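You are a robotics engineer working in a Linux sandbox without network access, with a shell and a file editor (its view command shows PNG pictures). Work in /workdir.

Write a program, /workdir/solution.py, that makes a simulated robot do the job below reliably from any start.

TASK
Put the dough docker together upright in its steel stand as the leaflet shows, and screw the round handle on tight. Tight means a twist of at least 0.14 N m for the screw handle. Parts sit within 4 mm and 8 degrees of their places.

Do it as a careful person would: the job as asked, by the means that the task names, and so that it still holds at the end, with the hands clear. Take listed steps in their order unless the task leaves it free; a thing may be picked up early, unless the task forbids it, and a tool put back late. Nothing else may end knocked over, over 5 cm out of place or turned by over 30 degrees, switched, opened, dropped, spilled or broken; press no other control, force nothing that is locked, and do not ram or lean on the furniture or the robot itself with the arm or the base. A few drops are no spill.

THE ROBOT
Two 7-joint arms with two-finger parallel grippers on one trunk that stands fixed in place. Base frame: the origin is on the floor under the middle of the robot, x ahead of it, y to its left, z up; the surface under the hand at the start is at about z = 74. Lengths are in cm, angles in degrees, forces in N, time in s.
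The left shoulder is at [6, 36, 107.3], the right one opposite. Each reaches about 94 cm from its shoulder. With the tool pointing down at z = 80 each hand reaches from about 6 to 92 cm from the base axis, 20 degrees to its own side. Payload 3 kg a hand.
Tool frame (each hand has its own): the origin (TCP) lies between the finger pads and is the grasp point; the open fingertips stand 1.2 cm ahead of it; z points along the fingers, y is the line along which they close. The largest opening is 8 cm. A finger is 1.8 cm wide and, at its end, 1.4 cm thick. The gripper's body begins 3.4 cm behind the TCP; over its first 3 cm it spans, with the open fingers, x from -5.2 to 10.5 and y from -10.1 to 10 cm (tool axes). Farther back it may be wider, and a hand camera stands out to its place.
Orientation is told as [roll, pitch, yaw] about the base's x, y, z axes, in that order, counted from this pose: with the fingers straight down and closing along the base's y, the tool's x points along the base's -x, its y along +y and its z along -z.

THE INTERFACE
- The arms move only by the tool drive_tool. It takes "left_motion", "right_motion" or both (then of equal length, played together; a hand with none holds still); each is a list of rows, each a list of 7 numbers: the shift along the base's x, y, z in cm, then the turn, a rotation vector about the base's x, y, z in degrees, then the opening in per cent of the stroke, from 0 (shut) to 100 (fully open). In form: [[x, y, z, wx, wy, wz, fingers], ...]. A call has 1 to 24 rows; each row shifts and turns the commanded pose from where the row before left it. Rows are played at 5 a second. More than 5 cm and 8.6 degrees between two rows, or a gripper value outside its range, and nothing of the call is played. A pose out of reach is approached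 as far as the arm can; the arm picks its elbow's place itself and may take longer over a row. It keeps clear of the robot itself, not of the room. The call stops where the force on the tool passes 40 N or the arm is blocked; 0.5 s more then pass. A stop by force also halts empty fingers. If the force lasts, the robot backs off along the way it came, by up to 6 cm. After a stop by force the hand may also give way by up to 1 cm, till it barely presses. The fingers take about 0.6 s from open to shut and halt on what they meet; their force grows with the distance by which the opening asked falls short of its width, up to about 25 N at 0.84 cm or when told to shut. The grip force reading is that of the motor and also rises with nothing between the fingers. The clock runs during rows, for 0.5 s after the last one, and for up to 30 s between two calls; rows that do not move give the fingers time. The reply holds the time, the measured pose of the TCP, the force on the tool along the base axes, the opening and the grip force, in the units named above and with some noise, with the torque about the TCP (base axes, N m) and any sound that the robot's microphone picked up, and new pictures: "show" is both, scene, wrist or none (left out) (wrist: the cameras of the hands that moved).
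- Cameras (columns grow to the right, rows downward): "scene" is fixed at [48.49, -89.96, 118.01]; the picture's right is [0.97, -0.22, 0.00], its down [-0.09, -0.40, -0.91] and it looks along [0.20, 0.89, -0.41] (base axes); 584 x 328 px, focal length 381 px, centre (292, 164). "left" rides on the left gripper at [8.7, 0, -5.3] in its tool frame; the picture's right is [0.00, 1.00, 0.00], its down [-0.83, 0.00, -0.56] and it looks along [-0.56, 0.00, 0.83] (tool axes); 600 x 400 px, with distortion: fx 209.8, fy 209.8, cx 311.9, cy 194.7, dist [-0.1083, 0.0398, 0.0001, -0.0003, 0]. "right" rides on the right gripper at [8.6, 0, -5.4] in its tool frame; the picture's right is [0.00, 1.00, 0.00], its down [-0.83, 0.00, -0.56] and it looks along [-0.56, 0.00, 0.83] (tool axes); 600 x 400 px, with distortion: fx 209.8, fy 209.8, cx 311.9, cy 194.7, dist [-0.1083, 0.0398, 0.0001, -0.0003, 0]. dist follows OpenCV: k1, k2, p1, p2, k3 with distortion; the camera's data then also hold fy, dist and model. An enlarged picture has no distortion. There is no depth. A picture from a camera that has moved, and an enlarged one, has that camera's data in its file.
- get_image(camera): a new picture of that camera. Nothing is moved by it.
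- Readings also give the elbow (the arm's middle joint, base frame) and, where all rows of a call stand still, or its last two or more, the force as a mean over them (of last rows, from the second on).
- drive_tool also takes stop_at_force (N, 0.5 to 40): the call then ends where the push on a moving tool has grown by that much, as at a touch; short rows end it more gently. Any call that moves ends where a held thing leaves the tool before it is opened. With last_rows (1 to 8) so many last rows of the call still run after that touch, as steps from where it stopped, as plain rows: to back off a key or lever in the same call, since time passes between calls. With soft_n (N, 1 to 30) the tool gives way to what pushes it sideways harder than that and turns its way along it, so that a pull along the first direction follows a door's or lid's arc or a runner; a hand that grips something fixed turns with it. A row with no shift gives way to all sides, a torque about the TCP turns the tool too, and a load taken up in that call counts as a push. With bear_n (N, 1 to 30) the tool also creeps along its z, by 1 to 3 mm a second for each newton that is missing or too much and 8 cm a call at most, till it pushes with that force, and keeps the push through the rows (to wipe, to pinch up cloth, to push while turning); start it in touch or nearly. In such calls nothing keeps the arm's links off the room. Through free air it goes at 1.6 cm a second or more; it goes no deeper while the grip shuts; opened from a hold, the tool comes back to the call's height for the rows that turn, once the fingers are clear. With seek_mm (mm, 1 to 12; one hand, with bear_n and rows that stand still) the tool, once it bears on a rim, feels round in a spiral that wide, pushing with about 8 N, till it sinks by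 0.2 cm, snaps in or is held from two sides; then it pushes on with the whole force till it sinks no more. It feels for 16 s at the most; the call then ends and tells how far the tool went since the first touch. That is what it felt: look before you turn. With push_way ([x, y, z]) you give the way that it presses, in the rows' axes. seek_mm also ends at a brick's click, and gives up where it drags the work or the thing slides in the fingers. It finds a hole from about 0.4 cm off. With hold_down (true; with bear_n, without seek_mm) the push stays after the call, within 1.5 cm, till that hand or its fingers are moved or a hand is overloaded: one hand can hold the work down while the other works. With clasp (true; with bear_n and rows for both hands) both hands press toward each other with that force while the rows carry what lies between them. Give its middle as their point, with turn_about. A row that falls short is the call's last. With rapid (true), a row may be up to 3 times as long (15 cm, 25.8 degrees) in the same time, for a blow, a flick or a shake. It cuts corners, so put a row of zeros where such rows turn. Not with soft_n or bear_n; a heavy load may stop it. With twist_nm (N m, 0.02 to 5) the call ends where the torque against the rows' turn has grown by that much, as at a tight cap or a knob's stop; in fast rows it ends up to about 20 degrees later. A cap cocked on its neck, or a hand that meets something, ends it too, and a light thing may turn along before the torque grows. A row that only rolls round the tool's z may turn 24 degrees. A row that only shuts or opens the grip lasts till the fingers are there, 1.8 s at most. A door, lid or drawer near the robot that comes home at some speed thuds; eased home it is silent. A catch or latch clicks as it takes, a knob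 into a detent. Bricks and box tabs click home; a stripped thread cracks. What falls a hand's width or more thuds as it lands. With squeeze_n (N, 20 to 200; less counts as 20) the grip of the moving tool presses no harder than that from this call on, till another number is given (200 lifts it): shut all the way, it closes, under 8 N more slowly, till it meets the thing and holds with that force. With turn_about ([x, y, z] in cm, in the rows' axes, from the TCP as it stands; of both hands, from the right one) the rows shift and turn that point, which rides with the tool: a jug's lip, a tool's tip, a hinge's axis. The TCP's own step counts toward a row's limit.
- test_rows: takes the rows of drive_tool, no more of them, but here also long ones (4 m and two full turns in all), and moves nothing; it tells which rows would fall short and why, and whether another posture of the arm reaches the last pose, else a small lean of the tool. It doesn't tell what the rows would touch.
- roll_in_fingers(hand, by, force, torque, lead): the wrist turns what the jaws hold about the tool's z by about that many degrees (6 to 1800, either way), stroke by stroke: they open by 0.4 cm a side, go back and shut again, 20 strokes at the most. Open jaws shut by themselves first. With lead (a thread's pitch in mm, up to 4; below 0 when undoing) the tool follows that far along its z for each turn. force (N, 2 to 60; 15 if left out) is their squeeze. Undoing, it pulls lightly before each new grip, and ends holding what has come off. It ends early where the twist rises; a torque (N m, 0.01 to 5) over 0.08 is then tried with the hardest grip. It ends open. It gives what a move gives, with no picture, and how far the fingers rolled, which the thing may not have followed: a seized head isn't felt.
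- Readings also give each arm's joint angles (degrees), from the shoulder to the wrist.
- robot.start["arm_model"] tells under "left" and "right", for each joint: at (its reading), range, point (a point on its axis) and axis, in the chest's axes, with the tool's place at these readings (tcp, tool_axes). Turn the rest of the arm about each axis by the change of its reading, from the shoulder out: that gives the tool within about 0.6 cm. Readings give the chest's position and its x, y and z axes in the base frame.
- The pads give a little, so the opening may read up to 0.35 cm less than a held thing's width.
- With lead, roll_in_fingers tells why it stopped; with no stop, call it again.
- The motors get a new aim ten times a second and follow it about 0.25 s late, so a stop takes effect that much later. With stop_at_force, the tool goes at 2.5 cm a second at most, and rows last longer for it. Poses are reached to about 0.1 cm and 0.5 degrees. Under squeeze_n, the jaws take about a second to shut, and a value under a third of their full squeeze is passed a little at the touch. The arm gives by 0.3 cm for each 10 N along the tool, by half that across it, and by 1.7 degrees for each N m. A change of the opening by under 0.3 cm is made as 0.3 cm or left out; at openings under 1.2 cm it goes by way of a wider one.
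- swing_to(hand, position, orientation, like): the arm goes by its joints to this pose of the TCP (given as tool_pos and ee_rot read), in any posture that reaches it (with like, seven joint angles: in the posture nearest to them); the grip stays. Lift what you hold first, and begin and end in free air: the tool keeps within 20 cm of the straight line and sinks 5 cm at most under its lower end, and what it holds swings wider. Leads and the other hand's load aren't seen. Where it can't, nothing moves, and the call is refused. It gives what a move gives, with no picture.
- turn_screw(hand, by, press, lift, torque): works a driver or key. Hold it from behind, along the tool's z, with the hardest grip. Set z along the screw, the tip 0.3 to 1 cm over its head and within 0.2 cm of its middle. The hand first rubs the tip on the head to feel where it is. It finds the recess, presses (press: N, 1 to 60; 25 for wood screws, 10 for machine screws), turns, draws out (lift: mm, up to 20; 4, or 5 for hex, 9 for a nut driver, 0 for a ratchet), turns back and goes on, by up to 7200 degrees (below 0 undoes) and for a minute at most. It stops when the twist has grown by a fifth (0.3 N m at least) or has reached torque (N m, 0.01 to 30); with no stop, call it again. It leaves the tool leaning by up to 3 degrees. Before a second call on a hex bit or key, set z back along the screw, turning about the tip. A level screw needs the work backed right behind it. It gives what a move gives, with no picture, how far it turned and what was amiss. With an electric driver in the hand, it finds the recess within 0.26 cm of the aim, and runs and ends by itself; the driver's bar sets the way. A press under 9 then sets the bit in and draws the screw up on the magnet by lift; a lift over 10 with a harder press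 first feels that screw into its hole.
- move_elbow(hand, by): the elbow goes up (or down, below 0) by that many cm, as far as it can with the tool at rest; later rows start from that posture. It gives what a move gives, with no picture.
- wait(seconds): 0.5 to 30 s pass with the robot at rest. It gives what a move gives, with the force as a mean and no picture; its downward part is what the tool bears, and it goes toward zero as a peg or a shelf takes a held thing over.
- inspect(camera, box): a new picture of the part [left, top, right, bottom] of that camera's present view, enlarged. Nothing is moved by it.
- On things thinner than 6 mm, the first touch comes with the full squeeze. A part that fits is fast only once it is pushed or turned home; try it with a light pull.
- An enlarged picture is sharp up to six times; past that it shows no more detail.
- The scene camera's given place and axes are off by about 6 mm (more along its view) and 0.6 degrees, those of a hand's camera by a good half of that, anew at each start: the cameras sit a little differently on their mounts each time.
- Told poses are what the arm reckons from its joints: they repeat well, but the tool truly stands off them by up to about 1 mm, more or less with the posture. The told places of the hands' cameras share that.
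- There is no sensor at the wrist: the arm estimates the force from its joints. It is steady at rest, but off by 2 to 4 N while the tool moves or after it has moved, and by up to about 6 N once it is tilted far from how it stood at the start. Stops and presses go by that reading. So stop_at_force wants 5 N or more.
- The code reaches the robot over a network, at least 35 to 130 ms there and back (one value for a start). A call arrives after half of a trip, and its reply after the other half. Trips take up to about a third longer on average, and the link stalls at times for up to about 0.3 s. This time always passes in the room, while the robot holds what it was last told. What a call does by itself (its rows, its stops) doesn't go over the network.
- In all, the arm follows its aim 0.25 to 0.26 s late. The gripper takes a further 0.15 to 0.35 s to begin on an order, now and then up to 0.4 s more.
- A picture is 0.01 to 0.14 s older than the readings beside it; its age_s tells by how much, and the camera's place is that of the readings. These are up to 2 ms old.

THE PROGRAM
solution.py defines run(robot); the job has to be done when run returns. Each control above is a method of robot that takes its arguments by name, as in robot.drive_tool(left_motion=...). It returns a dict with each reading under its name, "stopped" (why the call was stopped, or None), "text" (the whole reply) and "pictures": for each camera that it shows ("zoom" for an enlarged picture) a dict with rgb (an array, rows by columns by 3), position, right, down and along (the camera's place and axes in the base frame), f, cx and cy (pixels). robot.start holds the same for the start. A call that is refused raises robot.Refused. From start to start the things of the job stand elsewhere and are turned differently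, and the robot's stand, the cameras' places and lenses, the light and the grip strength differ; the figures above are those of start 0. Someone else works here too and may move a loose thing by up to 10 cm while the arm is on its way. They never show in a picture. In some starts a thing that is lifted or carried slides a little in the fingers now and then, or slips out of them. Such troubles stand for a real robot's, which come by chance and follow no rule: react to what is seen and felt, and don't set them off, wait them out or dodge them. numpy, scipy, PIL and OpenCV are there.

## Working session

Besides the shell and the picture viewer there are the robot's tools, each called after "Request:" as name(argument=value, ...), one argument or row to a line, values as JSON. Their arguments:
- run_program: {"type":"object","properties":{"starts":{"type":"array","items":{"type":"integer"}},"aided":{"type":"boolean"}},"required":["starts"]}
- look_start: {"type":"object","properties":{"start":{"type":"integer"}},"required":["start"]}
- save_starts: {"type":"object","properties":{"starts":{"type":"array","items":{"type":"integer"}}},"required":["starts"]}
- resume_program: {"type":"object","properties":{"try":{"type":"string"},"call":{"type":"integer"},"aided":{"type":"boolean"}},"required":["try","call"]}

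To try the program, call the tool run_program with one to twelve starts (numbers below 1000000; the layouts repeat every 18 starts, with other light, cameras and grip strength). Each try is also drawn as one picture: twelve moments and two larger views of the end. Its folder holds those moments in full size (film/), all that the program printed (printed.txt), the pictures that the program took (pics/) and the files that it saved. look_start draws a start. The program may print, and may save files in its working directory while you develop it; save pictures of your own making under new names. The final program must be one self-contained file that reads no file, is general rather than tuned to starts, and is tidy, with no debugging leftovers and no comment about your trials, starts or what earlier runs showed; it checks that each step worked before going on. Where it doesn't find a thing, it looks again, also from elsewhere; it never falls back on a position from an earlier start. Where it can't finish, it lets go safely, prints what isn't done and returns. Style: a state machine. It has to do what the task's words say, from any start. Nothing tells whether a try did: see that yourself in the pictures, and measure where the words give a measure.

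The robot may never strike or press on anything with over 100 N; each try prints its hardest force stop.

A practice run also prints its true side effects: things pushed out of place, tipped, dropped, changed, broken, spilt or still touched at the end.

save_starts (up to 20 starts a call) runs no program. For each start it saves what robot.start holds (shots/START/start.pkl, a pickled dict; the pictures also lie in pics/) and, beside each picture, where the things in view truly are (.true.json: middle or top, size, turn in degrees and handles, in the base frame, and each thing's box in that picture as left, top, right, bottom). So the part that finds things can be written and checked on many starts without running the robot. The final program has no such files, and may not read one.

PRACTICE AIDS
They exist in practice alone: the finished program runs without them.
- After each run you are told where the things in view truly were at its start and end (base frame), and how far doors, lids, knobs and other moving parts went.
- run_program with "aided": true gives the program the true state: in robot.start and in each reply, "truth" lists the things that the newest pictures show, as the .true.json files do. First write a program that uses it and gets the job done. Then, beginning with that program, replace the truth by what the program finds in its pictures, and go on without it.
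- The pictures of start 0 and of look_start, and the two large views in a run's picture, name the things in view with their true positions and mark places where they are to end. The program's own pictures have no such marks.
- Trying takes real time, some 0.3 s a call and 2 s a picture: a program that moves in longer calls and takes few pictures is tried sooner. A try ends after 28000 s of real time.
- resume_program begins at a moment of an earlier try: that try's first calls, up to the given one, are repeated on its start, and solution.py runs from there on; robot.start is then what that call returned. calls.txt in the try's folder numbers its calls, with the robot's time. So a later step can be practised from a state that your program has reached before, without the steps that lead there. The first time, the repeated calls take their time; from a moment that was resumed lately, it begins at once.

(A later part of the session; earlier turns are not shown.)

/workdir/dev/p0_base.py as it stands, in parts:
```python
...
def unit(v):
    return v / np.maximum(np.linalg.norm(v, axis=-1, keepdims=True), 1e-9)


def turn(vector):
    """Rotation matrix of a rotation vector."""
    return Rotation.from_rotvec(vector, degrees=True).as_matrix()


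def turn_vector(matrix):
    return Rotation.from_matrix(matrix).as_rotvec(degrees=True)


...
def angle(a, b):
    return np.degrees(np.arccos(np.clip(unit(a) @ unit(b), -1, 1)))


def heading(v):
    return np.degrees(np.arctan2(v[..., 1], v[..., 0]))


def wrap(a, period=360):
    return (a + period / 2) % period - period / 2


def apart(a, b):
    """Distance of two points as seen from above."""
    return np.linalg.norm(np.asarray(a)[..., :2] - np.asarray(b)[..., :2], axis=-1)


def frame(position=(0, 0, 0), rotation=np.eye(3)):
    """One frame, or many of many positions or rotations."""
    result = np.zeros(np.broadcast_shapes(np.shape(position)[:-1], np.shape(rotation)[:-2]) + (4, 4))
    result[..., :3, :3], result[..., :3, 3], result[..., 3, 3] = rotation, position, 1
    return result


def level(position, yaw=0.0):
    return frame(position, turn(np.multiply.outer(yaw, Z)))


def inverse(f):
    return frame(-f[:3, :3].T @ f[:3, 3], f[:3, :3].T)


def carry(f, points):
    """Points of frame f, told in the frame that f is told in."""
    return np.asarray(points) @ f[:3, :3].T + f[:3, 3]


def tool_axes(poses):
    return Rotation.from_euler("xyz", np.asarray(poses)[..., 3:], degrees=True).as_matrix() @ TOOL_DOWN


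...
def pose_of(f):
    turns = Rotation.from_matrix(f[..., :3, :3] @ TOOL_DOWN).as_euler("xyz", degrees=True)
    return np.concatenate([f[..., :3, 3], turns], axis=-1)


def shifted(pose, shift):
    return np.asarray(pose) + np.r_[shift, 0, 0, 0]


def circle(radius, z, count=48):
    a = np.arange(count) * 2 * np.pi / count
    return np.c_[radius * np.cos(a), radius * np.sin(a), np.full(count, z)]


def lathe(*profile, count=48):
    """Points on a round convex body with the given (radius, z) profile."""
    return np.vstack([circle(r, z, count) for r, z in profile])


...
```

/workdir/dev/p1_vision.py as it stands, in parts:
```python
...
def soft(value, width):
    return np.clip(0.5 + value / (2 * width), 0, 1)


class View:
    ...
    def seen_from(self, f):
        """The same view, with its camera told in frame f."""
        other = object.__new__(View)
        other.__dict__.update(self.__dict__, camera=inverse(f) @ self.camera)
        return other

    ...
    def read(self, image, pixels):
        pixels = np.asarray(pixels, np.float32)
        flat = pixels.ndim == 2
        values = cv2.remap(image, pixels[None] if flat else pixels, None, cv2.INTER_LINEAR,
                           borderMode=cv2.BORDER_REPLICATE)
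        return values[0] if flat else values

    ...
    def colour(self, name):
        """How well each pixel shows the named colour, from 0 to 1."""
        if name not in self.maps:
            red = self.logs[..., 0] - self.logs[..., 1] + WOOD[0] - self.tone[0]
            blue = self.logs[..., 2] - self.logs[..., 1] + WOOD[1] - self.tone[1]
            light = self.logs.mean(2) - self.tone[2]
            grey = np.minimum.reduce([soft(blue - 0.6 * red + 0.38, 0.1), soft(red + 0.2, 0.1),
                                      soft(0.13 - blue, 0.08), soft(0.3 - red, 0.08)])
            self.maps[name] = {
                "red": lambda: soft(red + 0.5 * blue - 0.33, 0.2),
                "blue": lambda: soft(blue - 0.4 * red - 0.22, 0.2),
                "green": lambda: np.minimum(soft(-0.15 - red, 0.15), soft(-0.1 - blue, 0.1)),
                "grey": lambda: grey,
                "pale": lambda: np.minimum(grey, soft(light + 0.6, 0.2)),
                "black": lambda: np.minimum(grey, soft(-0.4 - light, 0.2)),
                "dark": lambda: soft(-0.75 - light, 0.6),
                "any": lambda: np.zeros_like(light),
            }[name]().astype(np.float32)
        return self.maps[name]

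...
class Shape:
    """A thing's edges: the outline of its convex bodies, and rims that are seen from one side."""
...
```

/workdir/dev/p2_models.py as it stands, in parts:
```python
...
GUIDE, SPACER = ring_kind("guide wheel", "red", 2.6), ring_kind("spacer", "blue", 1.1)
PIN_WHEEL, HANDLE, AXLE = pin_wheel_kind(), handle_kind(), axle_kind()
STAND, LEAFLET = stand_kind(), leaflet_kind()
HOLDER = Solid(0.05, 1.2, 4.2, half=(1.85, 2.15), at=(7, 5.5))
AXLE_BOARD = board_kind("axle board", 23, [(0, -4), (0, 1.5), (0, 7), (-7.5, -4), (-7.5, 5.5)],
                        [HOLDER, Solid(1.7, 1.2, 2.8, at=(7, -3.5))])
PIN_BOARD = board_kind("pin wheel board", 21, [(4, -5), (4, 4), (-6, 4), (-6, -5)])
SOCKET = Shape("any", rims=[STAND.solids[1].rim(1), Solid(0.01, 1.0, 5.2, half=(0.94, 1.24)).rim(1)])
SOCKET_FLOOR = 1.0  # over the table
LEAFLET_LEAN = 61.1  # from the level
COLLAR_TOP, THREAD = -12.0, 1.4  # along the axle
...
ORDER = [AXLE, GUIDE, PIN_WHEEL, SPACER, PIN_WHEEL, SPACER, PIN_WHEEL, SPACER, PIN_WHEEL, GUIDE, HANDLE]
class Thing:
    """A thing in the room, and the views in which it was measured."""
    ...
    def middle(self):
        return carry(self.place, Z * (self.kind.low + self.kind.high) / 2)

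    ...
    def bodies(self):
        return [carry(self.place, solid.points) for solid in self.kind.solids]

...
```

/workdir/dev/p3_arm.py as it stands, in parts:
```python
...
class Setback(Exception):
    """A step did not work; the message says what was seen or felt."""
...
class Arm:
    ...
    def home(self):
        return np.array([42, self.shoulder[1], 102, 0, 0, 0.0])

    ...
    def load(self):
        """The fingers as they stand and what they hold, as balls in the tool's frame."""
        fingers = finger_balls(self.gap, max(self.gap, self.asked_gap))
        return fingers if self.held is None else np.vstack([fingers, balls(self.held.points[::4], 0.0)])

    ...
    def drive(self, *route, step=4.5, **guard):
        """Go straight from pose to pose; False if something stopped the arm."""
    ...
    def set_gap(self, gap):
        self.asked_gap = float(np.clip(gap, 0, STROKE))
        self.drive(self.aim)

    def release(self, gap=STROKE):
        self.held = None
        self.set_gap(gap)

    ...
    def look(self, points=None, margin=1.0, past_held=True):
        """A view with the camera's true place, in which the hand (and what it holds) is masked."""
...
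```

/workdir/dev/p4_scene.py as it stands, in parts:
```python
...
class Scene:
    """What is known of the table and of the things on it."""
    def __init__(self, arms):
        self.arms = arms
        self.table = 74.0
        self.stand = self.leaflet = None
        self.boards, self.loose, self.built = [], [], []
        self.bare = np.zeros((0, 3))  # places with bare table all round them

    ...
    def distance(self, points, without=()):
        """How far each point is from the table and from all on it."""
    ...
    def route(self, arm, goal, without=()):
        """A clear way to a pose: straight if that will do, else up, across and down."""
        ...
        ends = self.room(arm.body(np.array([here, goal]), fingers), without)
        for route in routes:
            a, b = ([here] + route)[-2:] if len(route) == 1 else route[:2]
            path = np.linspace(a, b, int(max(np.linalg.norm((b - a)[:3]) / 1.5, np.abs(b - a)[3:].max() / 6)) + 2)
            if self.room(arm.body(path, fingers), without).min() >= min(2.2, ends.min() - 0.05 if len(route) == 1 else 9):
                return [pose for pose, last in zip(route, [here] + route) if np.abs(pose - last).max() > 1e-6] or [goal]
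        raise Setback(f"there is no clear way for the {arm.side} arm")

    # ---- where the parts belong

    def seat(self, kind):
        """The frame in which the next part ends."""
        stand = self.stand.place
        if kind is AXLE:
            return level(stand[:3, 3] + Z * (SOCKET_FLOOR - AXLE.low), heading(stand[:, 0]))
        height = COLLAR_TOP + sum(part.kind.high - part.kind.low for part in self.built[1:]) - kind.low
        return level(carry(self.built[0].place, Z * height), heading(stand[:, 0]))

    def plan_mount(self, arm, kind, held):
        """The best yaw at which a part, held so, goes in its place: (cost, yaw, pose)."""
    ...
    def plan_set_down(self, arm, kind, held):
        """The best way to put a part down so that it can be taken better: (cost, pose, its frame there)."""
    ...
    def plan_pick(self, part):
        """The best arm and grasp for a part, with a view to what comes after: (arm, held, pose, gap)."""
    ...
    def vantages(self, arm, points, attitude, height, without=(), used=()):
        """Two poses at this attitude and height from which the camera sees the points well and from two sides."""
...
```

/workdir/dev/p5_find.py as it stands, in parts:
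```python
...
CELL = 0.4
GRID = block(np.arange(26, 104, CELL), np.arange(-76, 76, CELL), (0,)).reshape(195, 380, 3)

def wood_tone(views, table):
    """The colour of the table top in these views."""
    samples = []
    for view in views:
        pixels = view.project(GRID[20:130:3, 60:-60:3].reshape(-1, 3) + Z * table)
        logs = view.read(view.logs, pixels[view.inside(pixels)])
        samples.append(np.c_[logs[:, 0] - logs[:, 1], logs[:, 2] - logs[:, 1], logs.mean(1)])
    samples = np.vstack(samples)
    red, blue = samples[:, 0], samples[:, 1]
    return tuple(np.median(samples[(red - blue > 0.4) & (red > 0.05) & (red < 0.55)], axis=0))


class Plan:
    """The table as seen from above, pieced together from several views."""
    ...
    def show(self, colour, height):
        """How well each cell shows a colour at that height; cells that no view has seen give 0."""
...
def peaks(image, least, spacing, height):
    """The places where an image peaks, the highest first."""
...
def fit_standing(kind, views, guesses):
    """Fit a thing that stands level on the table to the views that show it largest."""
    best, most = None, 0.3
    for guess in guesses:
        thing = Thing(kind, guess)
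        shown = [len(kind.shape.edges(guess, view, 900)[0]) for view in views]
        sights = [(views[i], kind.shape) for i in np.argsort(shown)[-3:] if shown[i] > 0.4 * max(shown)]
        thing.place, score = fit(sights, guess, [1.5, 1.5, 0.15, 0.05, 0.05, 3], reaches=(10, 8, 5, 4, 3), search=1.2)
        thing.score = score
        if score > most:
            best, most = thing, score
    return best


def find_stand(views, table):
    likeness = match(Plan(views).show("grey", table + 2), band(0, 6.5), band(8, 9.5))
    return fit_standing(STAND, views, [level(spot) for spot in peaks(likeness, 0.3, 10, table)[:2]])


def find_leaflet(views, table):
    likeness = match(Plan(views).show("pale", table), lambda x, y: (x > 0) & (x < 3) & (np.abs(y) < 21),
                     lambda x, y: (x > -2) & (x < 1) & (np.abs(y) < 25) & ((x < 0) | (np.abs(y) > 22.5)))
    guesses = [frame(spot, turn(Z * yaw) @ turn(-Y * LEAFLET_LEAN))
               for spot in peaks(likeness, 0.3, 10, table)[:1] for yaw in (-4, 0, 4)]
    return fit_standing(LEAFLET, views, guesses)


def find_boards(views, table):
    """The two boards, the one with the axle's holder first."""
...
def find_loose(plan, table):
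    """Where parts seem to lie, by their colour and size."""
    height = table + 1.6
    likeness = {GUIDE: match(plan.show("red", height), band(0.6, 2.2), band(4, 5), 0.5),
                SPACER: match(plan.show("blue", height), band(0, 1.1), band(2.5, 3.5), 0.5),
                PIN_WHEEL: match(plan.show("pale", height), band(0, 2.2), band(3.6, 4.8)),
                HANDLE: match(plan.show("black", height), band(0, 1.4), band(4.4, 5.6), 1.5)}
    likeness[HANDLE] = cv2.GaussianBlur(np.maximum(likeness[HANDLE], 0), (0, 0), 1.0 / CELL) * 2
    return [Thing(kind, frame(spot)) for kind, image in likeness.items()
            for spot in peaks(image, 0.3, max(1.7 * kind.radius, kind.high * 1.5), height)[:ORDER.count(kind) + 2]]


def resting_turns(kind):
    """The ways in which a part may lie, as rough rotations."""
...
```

View /tmp/m.png

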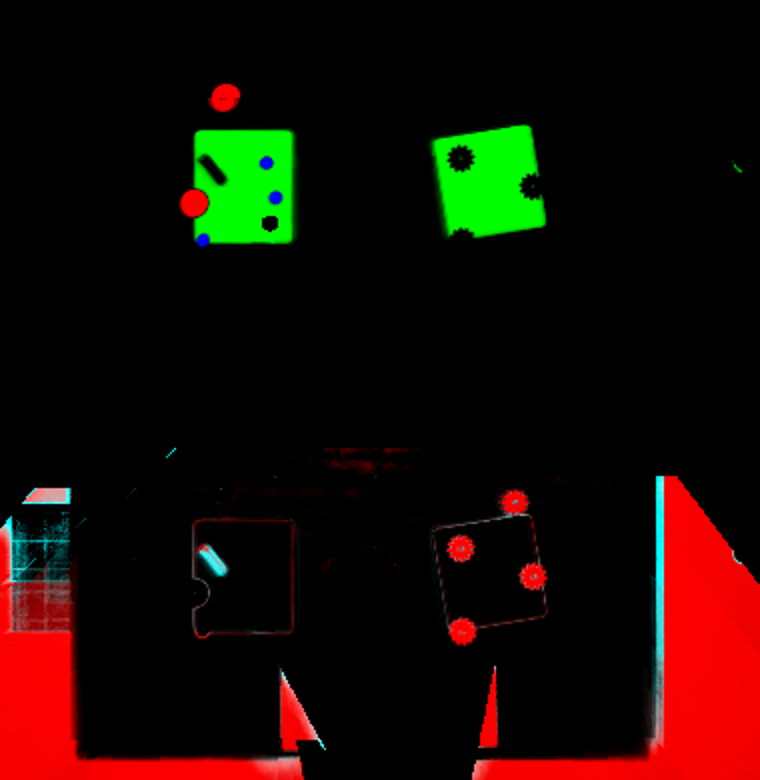

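```bash
cd /workdir
python3 - <<'E'
s=open('dev/p1_vision.py').read()
s=s.replace('''                "grey": lambda: grey,
''','''                "wood": lambda: np.minimum.reduce([soft(red - 0.1, 0.08), soft(0.55 - red, 0.1),
                                                   soft(-0.25 - blue, 0.08), soft(light + 0.8, 0.2)]),
                "grey": lambda: grey,
''')
open('dev/p1_vision.py','w').write(s)
s=open('dev/p2_models.py').read()
s=s.replace('''SOCKET_FLOOR = 1.0  # over the table
''','''TIP = Shape("any", [lathe((0.4, -1.4), (0.4, -0.1), (0.3, 0)), lathe((0.5, -2.4), (0.5, -1.4))])
TABLE = 74.0
SOCKET_FLOOR = 1.0  # over the table
''')
open('dev/p2_models.py','w').write(s)
s=open('dev/p4_scene.py').read()
s=s.replace("        self.table = 74.0\n","").replace("self.table","TABLE")
open('dev/p4_scene.py','w').write(s)
s=open('dev/p5_find.py').read()
s=s.replace("(views, table)","(views)").replace("table + ","TABLE + ").replace("Z * table","Z * TABLE").replace(", table)",", TABLE)").replace("def find_loose(plan, TABLE)","def find_loose(plan, top)")
s=s.replace("[1.5, 1.5, 0.15, 0.05, 0.05, 3]","[1.5, 1.5, 0.01, 0.05, 0.05, 3]")
s=s.replace('''def find_loose(plan, top):
    """Where parts seem to lie, by their colour and size."""
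''','''def find_table_top(views):
    """How far each cell lies inside the edge of the wooden top."""
    wood = cv2.morphologyEx(np.uint8(Plan(views).show("wood", TABLE) > 0.6), cv2.MORPH_OPEN, np.ones((9, 9)))
    labels, count = ndimage.label(wood)
    cells = np.argwhere(labels == 1 + np.argmax(ndimage.sum(wood, labels, range(1, count + 1))))
    top = cv2.fillConvexPoly(np.zeros_like(wood), cv2.convexHull(np.int32(cells[:, ::-1])), 1)
    return ndimage.distance_transform_edt(np.pad(top, 1))[1:-1, 1:-1] * CELL


def find_loose(plan, top):
    """Where parts seem to lie within a mask of cells, by their colour and size."""
''')
s=s.replace("for spot in peaks(image, 0.3,","for spot in peaks(image * top, 0.3,")
open('dev/p5_find.py','w').write(s)
E
cat > dev/p6_job.py <<'E'
# ---------------------------------------------------------------- the job

LOOK_HEIGHT = 99.0  # of the TCP: the open fingers pass over the axle's tip
SURVEYS = [((42, 36), (66, 36), (66, 10), (46, 12)), ((36, 48), (58, 54), (70, 24), (56, 2), (38, 18))]
GOOD_FIT = 0.4
TWIST = 0.22  # N m
SETBACKS_A_STEP = 8


class Job:
    """The state machine: each state is a method that returns the next one."""

    def __init__(self, robot):
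        self.robot = robot
        self.arms = [Arm(robot, side) for side in ("left", "right")]
        self.scene = Scene(self.arms)
        self.arm = self.part = self.grasp = None
        self.surveys = self.setbacks = 0

    def run(self, state):
        while state:
            try:
                state = state()
            except (Setback, self.robot.Refused) as setback:
                print(f"Setback: {setback}.")
                self.setbacks += 1
                state = self.recover if self.setbacks <= SETBACKS_A_STEP else self.give_up

    @property
    def kind(self):
        """The sort of part that is due."""
        return ORDER[len(self.scene.built)]

    # ---- shared moves

    def travel(self, arm, goal, within=0.6, without=()):
        """Take an arm to a pose by a clear way, with the other arm at its home."""
        for other in self.arms:
            if other is not arm and apart(other.aim, other.home) > 1:
                other.go(*self.scene.route(other, other.home))
        arm.go(*self.scene.route(arm, goal, without), within=within)

    def two_views(self, arm, points, attitude, height, margin, without, used=()):
        views = []
        for pose in self.scene.vantages(arm, points, attitude, height, without, used):
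            self.travel(arm, pose)
            views.append(arm.look(points, margin))
        return views

    def measure(self, part):
        """Fit a loose part in two enlarged views, and from elsewhere if need be; False if it isn't there."""
        kind, used = part.kind, []
        arm = min(self.arms, key=lambda arm: apart(arm.shoulder, part.middle))
        attitude = [0, 0, heading(part.middle - arm.shoulder)]
        while not part.views and len(used) < 4:
            if kind is AXLE and part.place[2, 2] > 0.9:
                points, guesses, spread = part.points, [part.place], (0.5, 0.5, 0.1, 1, 1, 2)
            else:
                reach = max(kind.radius, (kind.high - kind.low) / 2)
                points, spread = part.middle + circle(reach, 0, 12), (1, 1, 1, 15, 15, 15)
                guesses = [frame(part.middle, axes) @ frame(-Z * (kind.low + kind.high) / 2)
                           for axes in resting_turns(kind)]
            views = self.two_views(arm, points, attitude, LOOK_HEIGHT, 1.5, [part], used)
            if not views:
                break
            place, score = fit_part(kind, views, guesses, spread)
            used += views
            if score > GOOD_FIT:
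                part.place, part.views = place, views
        if not part.views:
            self.scene.loose.remove(part)
        return bool(part.views)

    def measure_in_hand(self, arm):
        """Correct the place of the held part, which may have slid in the fingers."""
        held = arm.held
        view = arm.look(carry(arm.tool, held.points), 0.6, past_held=False)
        sights = [(view.seen_from(view.tool), held.kind.shape)]
        slack = [0.1, 0.03, 0.1, 1, 3, 4]
        place, score = fit(sights, held.place, slack, slack=0.1, search=0.15)
        for tilt in (0, -20, 20):
            guess = frame(rotation=turn(Y * tilt)) @ held.place
            slid, better = fit(sights, guess, [0.6, 0.05, 0.6, 2, 15, 15], slack=0.1, search=1.2)
            slid, better = fit(sights, slid, slack, slack=0.1)
            if better > 1.15 * score:
                place, score = slid, better
        if score < GOOD_FIT:
            raise Setback(f"the {held.kind.name} can't be made out in the fingers")
        held.place = place

    def rise(self, arm, by):
        arm.go(shifted(arm.aim, Z * by), step=2.5)

    # ---- states

    def calibrate(self):
        for arm in self.arms:
            for x, y in SURVEYS[0]:
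                self.travel(arm, shifted(arm.home, [x - 42, (y - 36) * arm.outward, 0]))
                if arm.calibrate() > GOOD_FIT:
                    break
            else:
                raise Setback(f"the {arm.side} camera can't make out its own fingers")
        return self.survey

    def survey(self):
        """Look over the whole table and note where everything is."""
        scene, views = self.scene, []
        spots = SURVEYS[self.setbacks > 1 and self.surveys % 2]
        self.surveys += 1
        for arm in self.arms:
            own = []
            for x, y in spots:
                self.travel(arm, np.r_[x, y * arm.outward, arm.home[2:]])
                own.append(arm.look())
            arm.tone = wood_tone(own)
            for view in own:
                view.tone = arm.tone
            views += own
        scene.update(views)
        return self.choose

    def choose(self):
        """Settle on the next part and on how to take it."""
        if len(self.scene.built) == len(ORDER):
            return self.finish
        for part in [part for part in self.scene.loose if part.kind is self.kind]:
            if part in self.scene.loose and self.measure(part):
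                for other in [other for other in self.scene.loose if apart(other.middle, part.middle) < 7]:
                    self.measure(other)
                self.part, self.grasp = part, self.scene.plan_pick(part)
                if self.grasp:
                    return self.pick
        raise Setback(f"no {self.kind.name} is in sight and within reach")

    def pick(self):
        """Take a last close look at the part, grip it and lift it."""
        part, kind = self.part, self.part.kind
        arm, held, planned, gap = self.grasp
        self.arm, arm.asked_gap = arm, gap
        closing = tool_axes(planned)[:, 1]
        upward = unit(Z - closing[2] * closing) * max(4.2, part.points[:, 2].max() - planned[2] + 2.4)
        self.travel(arm, shifted(planned, upward))
        points = part.points
        near = arm.look(points[np.linalg.norm(points - planned[:3], axis=1) < 8], 1.0)
        place, score = fit_part(kind, part.views + [near], [part.place], (0.3, 0.3, 0.3, 4, 4, 4), search=0.3)
        if score < GOOD_FIT or np.linalg.norm(place[:3, 3] - part.place[:3, 3]) > 0.6:
            part.views = []
            raise Setback(f"the {kind.name} is not where it was")
        part.place = place
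        pose = pose_near(place @ inverse(held), planned)
        arm.go(shifted(pose, upward * 0.6), within=0.08)
        if not arm.drive(pose, stop_at_force=10) and np.linalg.norm(arm.pose[:3] - pose[:3]) > 0.3:
            part.views = []
            raise Setback(f"the fingers met something on their way to the {kind.name}")
        self.scene.loose.remove(part)
        held = inverse(arm.tool) @ place
        arm.set_gap(0)
        if not -0.55 < arm.gap - kind.width < 0.3:
            raise Setback(f"the fingers closed to {arm.gap:.1f} cm on the {kind.name}")
        held[1, 3] -= carry(held, Z * kind.grips[0])[1]
        arm.held = Thing(kind, held)
        arm.go(shifted(arm.aim, Z * 4.5), step=1.2)
        return self.aim

    def aim(self):
        """Bring the part right over its place, measuring both with the same camera."""
        arm, scene, kind = self.arm, self.scene, self.kind
        cost, yaw, planned = scene.plan_mount(arm, kind, arm.held.place)
        if np.isinf(cost):
            return self.set_down
        target = scene.stand if kind is AXLE else scene.built[0]
        marks = carry(target.place, circle(1.5, STAND.high, 8) if kind is AXLE else TIP.bodies[0][::4])
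        hang = -(arm.load()[:, :3] @ tool_axes(planned)[2]).min()
        views = self.two_views(arm, marks, planned[3:], marks[:, 2].max() + hang + 3, 1.6, [target])
        self.measure_in_hand(arm)
        mouth = scene.find_mouth(views)
        cost, yaw, planned = scene.plan_mount(arm, kind, arm.held.place)
        if np.isinf(cost):
            return self.set_down
        over = pose_near(level(mouth + Z * (0.4 - kind.low), yaw) @ inverse(arm.held.place), planned)
        self.travel(arm, shifted(over, Z * 2))
        arm.go(over, within=0.04, step=1.2)
        return self.screw if kind is HANDLE else self.lower

    def lower(self):
        """Lower the axle into its socket, or a wheel or spacer over the thread, and let go."""
        arm, kind = self.arm, self.kind
        start, above = arm.pose, carry(arm.tool, arm.held.place[:3, 3])[2] - self.scene.seat(kind)[2, 3]
        depth = above + 0.2 if kind is AXLE else min(above - 0.15, 3.2 - kind.low)
        arm.drive(shifted(arm.aim, -Z * depth), stop_at_force=7)
        sunk = start[2] - arm.pose[2]
        if sunk < (above - 0.4 if kind is AXLE else THREAD + 0.75):
            raise Setback(f"the {kind.name} caught {sunk - 0.4:.1f} cm down its way")
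        arm.release(kind.width + 1.8)
        self.rise(arm, 5.5)
        return self.verify

    def verify(self):
        """See that the part sits in its place."""
        arm, kind = self.arm, self.kind
        part = Thing(kind, self.scene.seat(kind))
        arm.asked_gap = STROKE
        views = self.two_views(arm, part.points, [0, 0, arm.aim[5]], LOOK_HEIGHT, 1.0, self.scene.built)
        guesses = [part.place @ level((0, 0, 0), a) for a in ((0, 10, 20) if kind is PIN_WHEEL else (0,))]
        place, score = fit_part(kind, views, guesses, (0.2, 0.2, 0.2, 1, 1, 4), search=0.3)
        if score < GOOD_FIT or abs(place[2, 3] - part.place[2, 3]) > 0.35:
            raise Setback(f"the {kind.name} is not in its place")
        if kind is AXLE:
            part.place = place
        self.scene.built.append(part)
        self.setbacks = 0
        print(f"Step {len(self.scene.built)}: the {kind.name} is in place.")
        return self.choose

    def set_down(self):
        """Put the part down so that it can be taken in a better way or by the other arm."""
        arm, kind = self.arm, self.arm.held.kind
        for _ in range(2):
            cost, pose, place = self.scene.plan_set_down(arm, kind, arm.held.place)
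            if np.isinf(cost):
                raise Setback(f"there is no place to put the {kind.name} down")
            self.travel(arm, shifted(pose, Z * 2.5))
            before = arm.held.place
            self.measure_in_hand(arm)
            if angle(before[:3, 2], arm.held.place[:3, 2]) < 8:
                break
        pose = pose_near(place @ inverse(arm.held.place), pose)
        arm.go(shifted(pose, Z * 0.8), within=0.1, step=1.5)
        arm.drive(shifted(pose, -Z * 0.1), stop_at_force=6)
        arm.release(min(kind.width + 2, STROKE))
        self.scene.loose.insert(0, Thing(kind, place))
        self.rise(arm, 6)
        return self.choose

    def screw(self):
        return self.finish

    def recover(self):
        """Back out, and go on from what is now the case."""
        for arm in self.arms:
            if arm.held is None and arm.gap < 6:
                arm.release(arm.gap + 1.5)
            if arm.aim[2] < LOOK_HEIGHT:
                self.rise(arm, min(LOOK_HEIGHT - arm.aim[2], 6))
            if arm.held is None:
                arm.asked_gap = STROKE
        return self.aim if self.arm and self.arm.held else self.survey

    def give_up(self):
        return None

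    def finish(self):
        for arm in self.arms:
            self.travel(arm, arm.home)


def run(robot):
    job = Job(robot)
    job.run(job.calibrate)
E
python3 - <<'E'
s=open('/workdir/dev/p0_base.py').read()
s=s.replace('''def shifted(pose''','''def pose_near(f, other):
    """The pose of a frame, with the yaw that is nearest to another pose's."""
    pose = pose_of(f)
    pose[5] = other[5] + wrap(pose[5] - other[5])
    return pose


def shifted(pose''')
open('/workdir/dev/p0_base.py','w').write(s)
s=open('/workdir/dev/p4_scene.py').read()
s=s.replace('''    # ---- where the parts belong
''','''    # ---- what the pictures show

    def update(self, views):
        """Bring the scene up to date from whole pictures of the table."""
        stand, leaflet, boards = find_stand(views), find_leaflet(views), find_boards(views)
        if stand and not (self.stand and apart(stand.middle, self.stand.middle) < 0.8):
            for part in self.built:
                part.place = stand.place @ inverse(self.stand.place) @ part.place
            self.stand = stand
        self.leaflet, self.boards = leaflet or self.leaflet, boards or self.boards
        if not (self.stand and self.leaflet and self.boards):
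            raise Setback("the stand, the leaflet and the two boards are not all in sight")
        axles = [] if self.built else [Thing(AXLE, self.boards[0].place @ frame((*HOLDER.at, HOLDER.low - AXLE.low)))]
        screens = [body for thing in (self.stand, *self.built, *axles) for body in thing.bodies]
        screens.append(carry(self.leaflet.place, LEAFLET.shape.bodies[0]))
        top = find_table_top(views) * (self.leaflet.distance(GRID + Z * TABLE) > 0)
        self.bare = (GRID + Z * TABLE)[::5, ::5][top[::5, ::5] > 9]
        self.loose = [next((known for known in self.loose if known.views and known.kind is part.kind
                            and apart(known.middle, part.middle) < 1.2), part)
                      for part in axles + find_loose(Plan(views, screens), top > 1.5)]

    def find_mouth(self, views):
        """Where the next part enters: the stand's socket or the axle's tip, fitted in close views."""
        if not views:
            raise Setback("there is no clear view of the part's place")
        thing, shape, turns = (self.built[0], TIP, 0.01) if self.built else (self.stand, SOCKET, 5)
        guesses = [thing.place @ level((0, 0, 0), yaw) for yaw in ((0,) if self.built else (0, 45, 90, 135))]
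        place, score = max((fit([(view, shape) for view in views], guess, (0.4, 0.4, 0.15, 0.3, 0.3, turns),
                                search=search) for guess in guesses for search in (0.25, 0.9)),
                           key=lambda result: result[1])
        if score < GOOD_FIT:
            raise Setback(f"the {thing.kind.name} is not where it was")
        if self.built:
            thing.place = frame(place[:3, 3], thing.place[:3, :3])
            return place[:3, 3]
        thing.place = level((*place[:2, 3], TABLE), heading(place[:, 0]))
        return carry(place, Z * STAND.high)

    # ---- where the parts belong
''')
open('/workdir/dev/p4_scene.py','w').write(s)
E
cat > dev/harness.py <<'E'


# ================= development harness (never in the final file) =================
import pickle as _pk, time as _tm, os as _os, copy as _cp, traceback as _tb
np.set_printoptions(precision=2, suppress=True, linewidth=200)
_REC = []; _FITS = []; _STATE = {'n': 0, 'time': 0, 'pics': 0}
def say(*a):
    with open('log.txt', 'a') as f: print(f"[{_STATE['n']} t{_STATE['time']:.0f}]", *a, file=f)
class _Proxy:
    def __init__(s, r): s._r = r; s.start = r.start; s.Refused = r.Refused
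    def __getattr__(s, name):
        def call(**kw):
            try: r = getattr(s._r, name)(**kw)
            except s._r.Refused as e:
                say('   REFUSED', name, e); _REC.append((name, kw, e)); _STATE['n'] += 1; raise
            _STATE['n'] += 1; _STATE['time'] = r.get('time', _STATE['time']); _REC.append((name, kw, r))
            if r.get('pictures'): _STATE['pics'] += 1
            ex = [l for l in r['text'].split('\n') if l and not l.startswith(('left_', 'right_', 'chest', 'time'))]
            if name not in ('inspect', 'get_image'):
                h = kw.get('hand') or ('left' if 'left_motion' in kw else 'right')
                opt = {k: v for k, v in kw.items() if not k.endswith('motion')}
                if ex or opt or r['stopped']:
                    say('   ', name, h, opt, 'pos', r.get(h + '_tool_pos'), r.get(h + '_ee_rot'), 'F', r.get(h + '_force'), 'T', r.get(h + '_ft_torque'), 'gap', r.get(h + '_finger_gap'), '|', r['stopped'], ex)
            return r
        return call
def _desc(f): return f"{f[:3,3]} axis {f[:3,2]} tilt {angle(f[:3,2],Z):.1f} yaw {heading(f[:,0]):.1f}"
_fp = fit_part
def fit_part(kind, views, guesses, *a, **k):
    t = _tm.time(); r = _fp(kind, views, guesses, *a, **k); _FITS.append((kind.name, [v.idx for v in views], r[0], r[1]))
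    say(f'  fit#{len(_FITS)-1}', kind.name, [v.idx for v in views], _desc(r[0]), f'score {r[1]:.2f} ({_tm.time()-t:.1f}s)'); return r
_look = Arm.look
_VIEWS = {}
def _look2(s, *a, **k):
    v = _look(s, *a, **k); v.idx = len(_REC) - 1; _VIEWS[v.idx] = dict(camera=v.camera, tool=v.tool, tone=v.tone, hidden=np.packbits(v.hidden), side=s.side, gap=s.gap); return v
Arm.look = _look2
_cal = Arm.calibrate
def _cal2(s):
    r = _cal(s); say('  calib', s.side, s.correction[:3, 3], turn_vector(s.correction[:3, :3]), f'score {r:.2f}'); return r
Arm.calibrate = _cal2
_fit = fit; _LAST = []
def fit(sights, *a, **k):
    r = _fit(sights, *a, **k); _LAST.append((sights, r)); del _LAST[:-12]; return r
_mih = Job.measure_in_hand
def _mih2(s, arm):
    b = arm.held.place; del _LAST[:]
    try: _mih(s, arm)
    finally:
        sc = [r[1] for _, r in _LAST]; v = _LAST[0][0][0][0]; p = arm.held.place
        _FITS.append((arm.held.kind.name, [v.idx], v.tool @ p, max(sc), v.tool @ b))
        say(f'  inhand#{len(_FITS)-1}', arm.held.kind.name, [v.idx], p[:3, 3], 'moved', p[:3, 3] - b[:3, 3], turn_vector(p[:3, :3] @ b[:3, :3].T), 'scores', np.array(sc)[[0, 2, 4, 6][:len(sc) // 2 + 1]], 'gap', arm.gap)
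Job.measure_in_hand = _mih2
_fm = Scene.find_mouth
def _fm2(s, views):
    del _LAST[:]
    try: return _fm(s, views)
    finally:
        if _LAST:
            p, sc = max((r for _, r in _LAST), key=lambda r: r[1]); _FITS.append(('tip' if s.built else 'socket', [v.idx for v in views], p, sc))
            say(f'  mouth#{len(_FITS)-1}', [v.idx for v in views], _desc(p), 'scores', np.array([r[1] for _, r in _LAST]))
Scene.find_mouth = _fm2
_up = Scene.update
def _up2(s, views):
    try: _up(s, views)
    finally:
        say('  views', [v.idx for v in views], 'tones', np.array([a.tone for a in s.arms]).ravel())
        say('  fixtures', '; '.join(f"{t.kind.name} {t.place[:2,3]} {heading(t.place[:,1])-90:.1f} {getattr(t,'score',0):.2f}" for t in s.fixtures))
        say('  loose', '; '.join(f"{t.kind.name} {t.middle[:2]}" for t in s.loose))
Scene.update = _up2
_pp = Scene.plan_pick
def _pp2(s, part):
    t = _tm.time(); r = _pp(s, part)
    say('  plan', part.kind.name, r and (r[0].side, r[2], 'held', r[1][:3, 3], round(angle(-Z, r[1][:3, 2])), 'gap', round(r[3], 1)), f'sunk {s.sunk(part):.2f} ({_tm.time()-t:.1f}s)'); return r
Scene.plan_pick = _pp2
def _snapshot(job):
    memo = {id(job.robot): None}
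    for a in job.arms: memo[id(a.readings)] = None; memo[id(a.lens)] = {k: (v if k != 'rgb' else np.zeros((400, 600, 0))) for k, v in a.lens.items()}
    things = job.scene.loose + ([job.part] if job.part else [])
    for t in things:
        for v in t.views: v.maps = {}
    for k in _KINDS: memo[id(k)] = k.name
    j = _cp.deepcopy(job, memo)
    def plain(o):
        if isinstance(o, (Job, Arm, Scene, Thing, View)):
            if id(o) not in seen:
                seen[id(o)] = d = {'__c': type(o).__name__}; d.update({k: plain(v) for k, v in o.__dict__.items()})
                if 'logs' in d: d['logs'] = d['logs'].astype(np.float16)
            return seen[id(o)]
        if isinstance(o, (list, tuple)): return type(o)(plain(v) for v in o)
        return o
    seen = {}
    return plain(j)
_KINDS = [GUIDE, SPACER, PIN_WHEEL, HANDLE, AXLE, STAND, LEAFLET, AXLE_BOARD, PIN_BOARD]
def _restore(d, robot, readings):
    seen = {}
    def make(o):
        if isinstance(o, dict) and '__c' in o:
            if id(o) not in seen:
                seen[id(o)] = x = object.__new__(globals()[o['__c']]); x.__dict__.update({k: make(v) for k, v in o.items() if k != '__c'})
                if isinstance(x, Thing): x.kind = next(k for k in _KINDS if k.name == x.kind)
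                if isinstance(x, View): x.logs = x.logs.astype(np.float32)
                if isinstance(x, (Arm, Job)): x.robot = robot
                if isinstance(x, Arm): x.readings = dict(readings)
            return seen[id(o)]
        if isinstance(o, (list, tuple)): return type(o)(make(v) for v in o)
        return o
    return make(d)
def _wrap_state(name):
    f = getattr(Job, name)
    def g(s):
        say('STATE', name, len(s.scene.built))
        if name in ('choose', 'aim', 'screw', 'recover', 'set_down') and SAVE:
            _pk.dump((name, _snapshot(s), {k: v for k, v in s.arms[0].readings.items() if k != 'pictures'}), open(f"ck_{_STATE['n']:04d}.pkl", 'wb'))
        if STOP_AT and STOP_AT(s, name): return None
        try: return f(s)
        except Setback as e: say('SETBACK', e); raise
    setattr(Job, name, g)
for _n in 'calibrate survey choose pick aim lower verify set_down screw tighten inspect recover give_up finish'.split():
    if hasattr(Job, _n): _wrap_state(_n)
SAVE = True; STOP_AT = None; RESUME = None; SCRIPT = None
def run(robot):
    proxy = _Proxy(robot)
    try:
        if RESUME:
            name, d, _ = _pk.load(open(RESUME, 'rb')); _STATE['n'] = int(RESUME[-8:-4]); job = _restore(d, proxy, robot.start)
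            (SCRIPT or (lambda j: j.run(getattr(j, name))))(job)
        else:
            job = Job(proxy); (SCRIPT or (lambda j: j.run(j.calibrate)))(job)
    except Exception:
        say(_tb.format_exc()); print(_tb.format_exc()[-700:])
    finally:
        _pk.dump(dict(start=robot.start, rec=[(n, k, r if isinstance(r, dict) else str(r)) for n, k, r in _REC], fits=_FITS, views=_VIEWS), open('rec.pkl', 'wb'))
E
cat > build.py <<'E'
import sys,os
src=''.join(open(f'/workdir/dev/{n}').read() for n in sorted(os.listdir('/workdir/dev')) if n[0]=='p' and n[1].isdigit() and n.endswith('.py'))
if sys.argv[1:2]!=['final']:
    src+=open('/workdir/dev/harness.py').read()+'\n'.join(open(a).read() if os.path.exists(a) else a for a in sys.argv[1:])+'\n'
compile(src,'s','exec'); open('/workdir/solution.py','w').write(src); print(src.count('\n'),'lines')
E
cat > dev/s_measure.py <<'E'
SAVE=False
def SCRIPT(j):
    j.calibrate(); j.survey()
    for p in list(j.scene.loose): j.measure(p)
    SNAP=_snapshot(j); _pk.dump(('choose',SNAP,{k:v for k,v in j.arms[0].readings.items() if k!='pictures'}),open('ck_9999.pkl','wb'))
E
python3 build.py dev/s_measure.py; df -h /workdir | tail -1
```

```text
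1482 lines
/dev/vda        252G  1.8G   80G   3% /
```

Request:
run_program(
  starts=[12],
  aided=true,
)

```text
start 12: the program ran to its end; ended at 118 s after 109 calls; force stops 0; side effects: none; picture: runs/007_start12/film.png
truly, at the start (base frame, cm): docker axle middle [78.8, -6.6, 85.0], turned -85.0 degrees; guide wheel middle [84.8, -21.8, 75.5], turned -27.0 degrees; pin wheel middle [62.3, 27.0, 75.9], turned -123.0 degrees; spacer middle [85.0, -9.1, 75.0], turned -94.0 degrees; pin wheel middle [64.6, 41.9, 75.9], turned 75.0 degrees; spacer middle [78.9, 1.1, 74.5], turned 125.0 degrees; pin wheel middle [82.6, 34.4, 75.9], turned -119.0 degrees; spacer middle [73.6, -22.5, 75.7], turned 19.0 degrees; pin wheel middle [80.9, 43.6, 75.9], turned 138.0 degrees; guide wheel middle [61.2, -22.9, 75.5], turned 82.0 degrees; screw handle middle [72.4, -9.1, 76.4], turned 58.0 degrees; axle board middle [72.3, -12.7, 76.1], turned -85.0 degrees; pin wheel board middle [72.8, 35.1, 75.0], turned -91.0 degrees; docker stand middle [74.5, 11.5, 76.6], turned -90.0 degrees
truly, at the end (base frame, cm): docker axle middle [78.8, -6.6, 85.0], turned -85.0 degrees; guide wheel middle [84.8, -21.8, 75.5], turned -27.0 degrees; pin wheel middle [62.3, 27.0, 75.9], turned -123.0 degrees; spacer middle [85.0, -9.1, 75.0], turned -94.0 degrees; pin wheel middle [64.6, 41.9, 75.9], turned 75.0 degrees; spacer middle [78.9, 1.1, 74.5], turned 125.0 degrees; pin wheel middle [82.6, 34.4, 75.9], turned -119.0 degrees; spacer middle [73.6, -22.5, 75.7], turned 19.0 degrees; pin wheel middle [80.9, 43.6, 75.9], turned 138.0 degrees; guide wheel middle [61.2, -22.9, 75.5], turned 82.0 degrees; screw handle middle [72.4, -9.1, 76.4], turned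 58.0 degrees; caddy middle [65.5, 96.5, 75.7], turned -90.0 degrees
```

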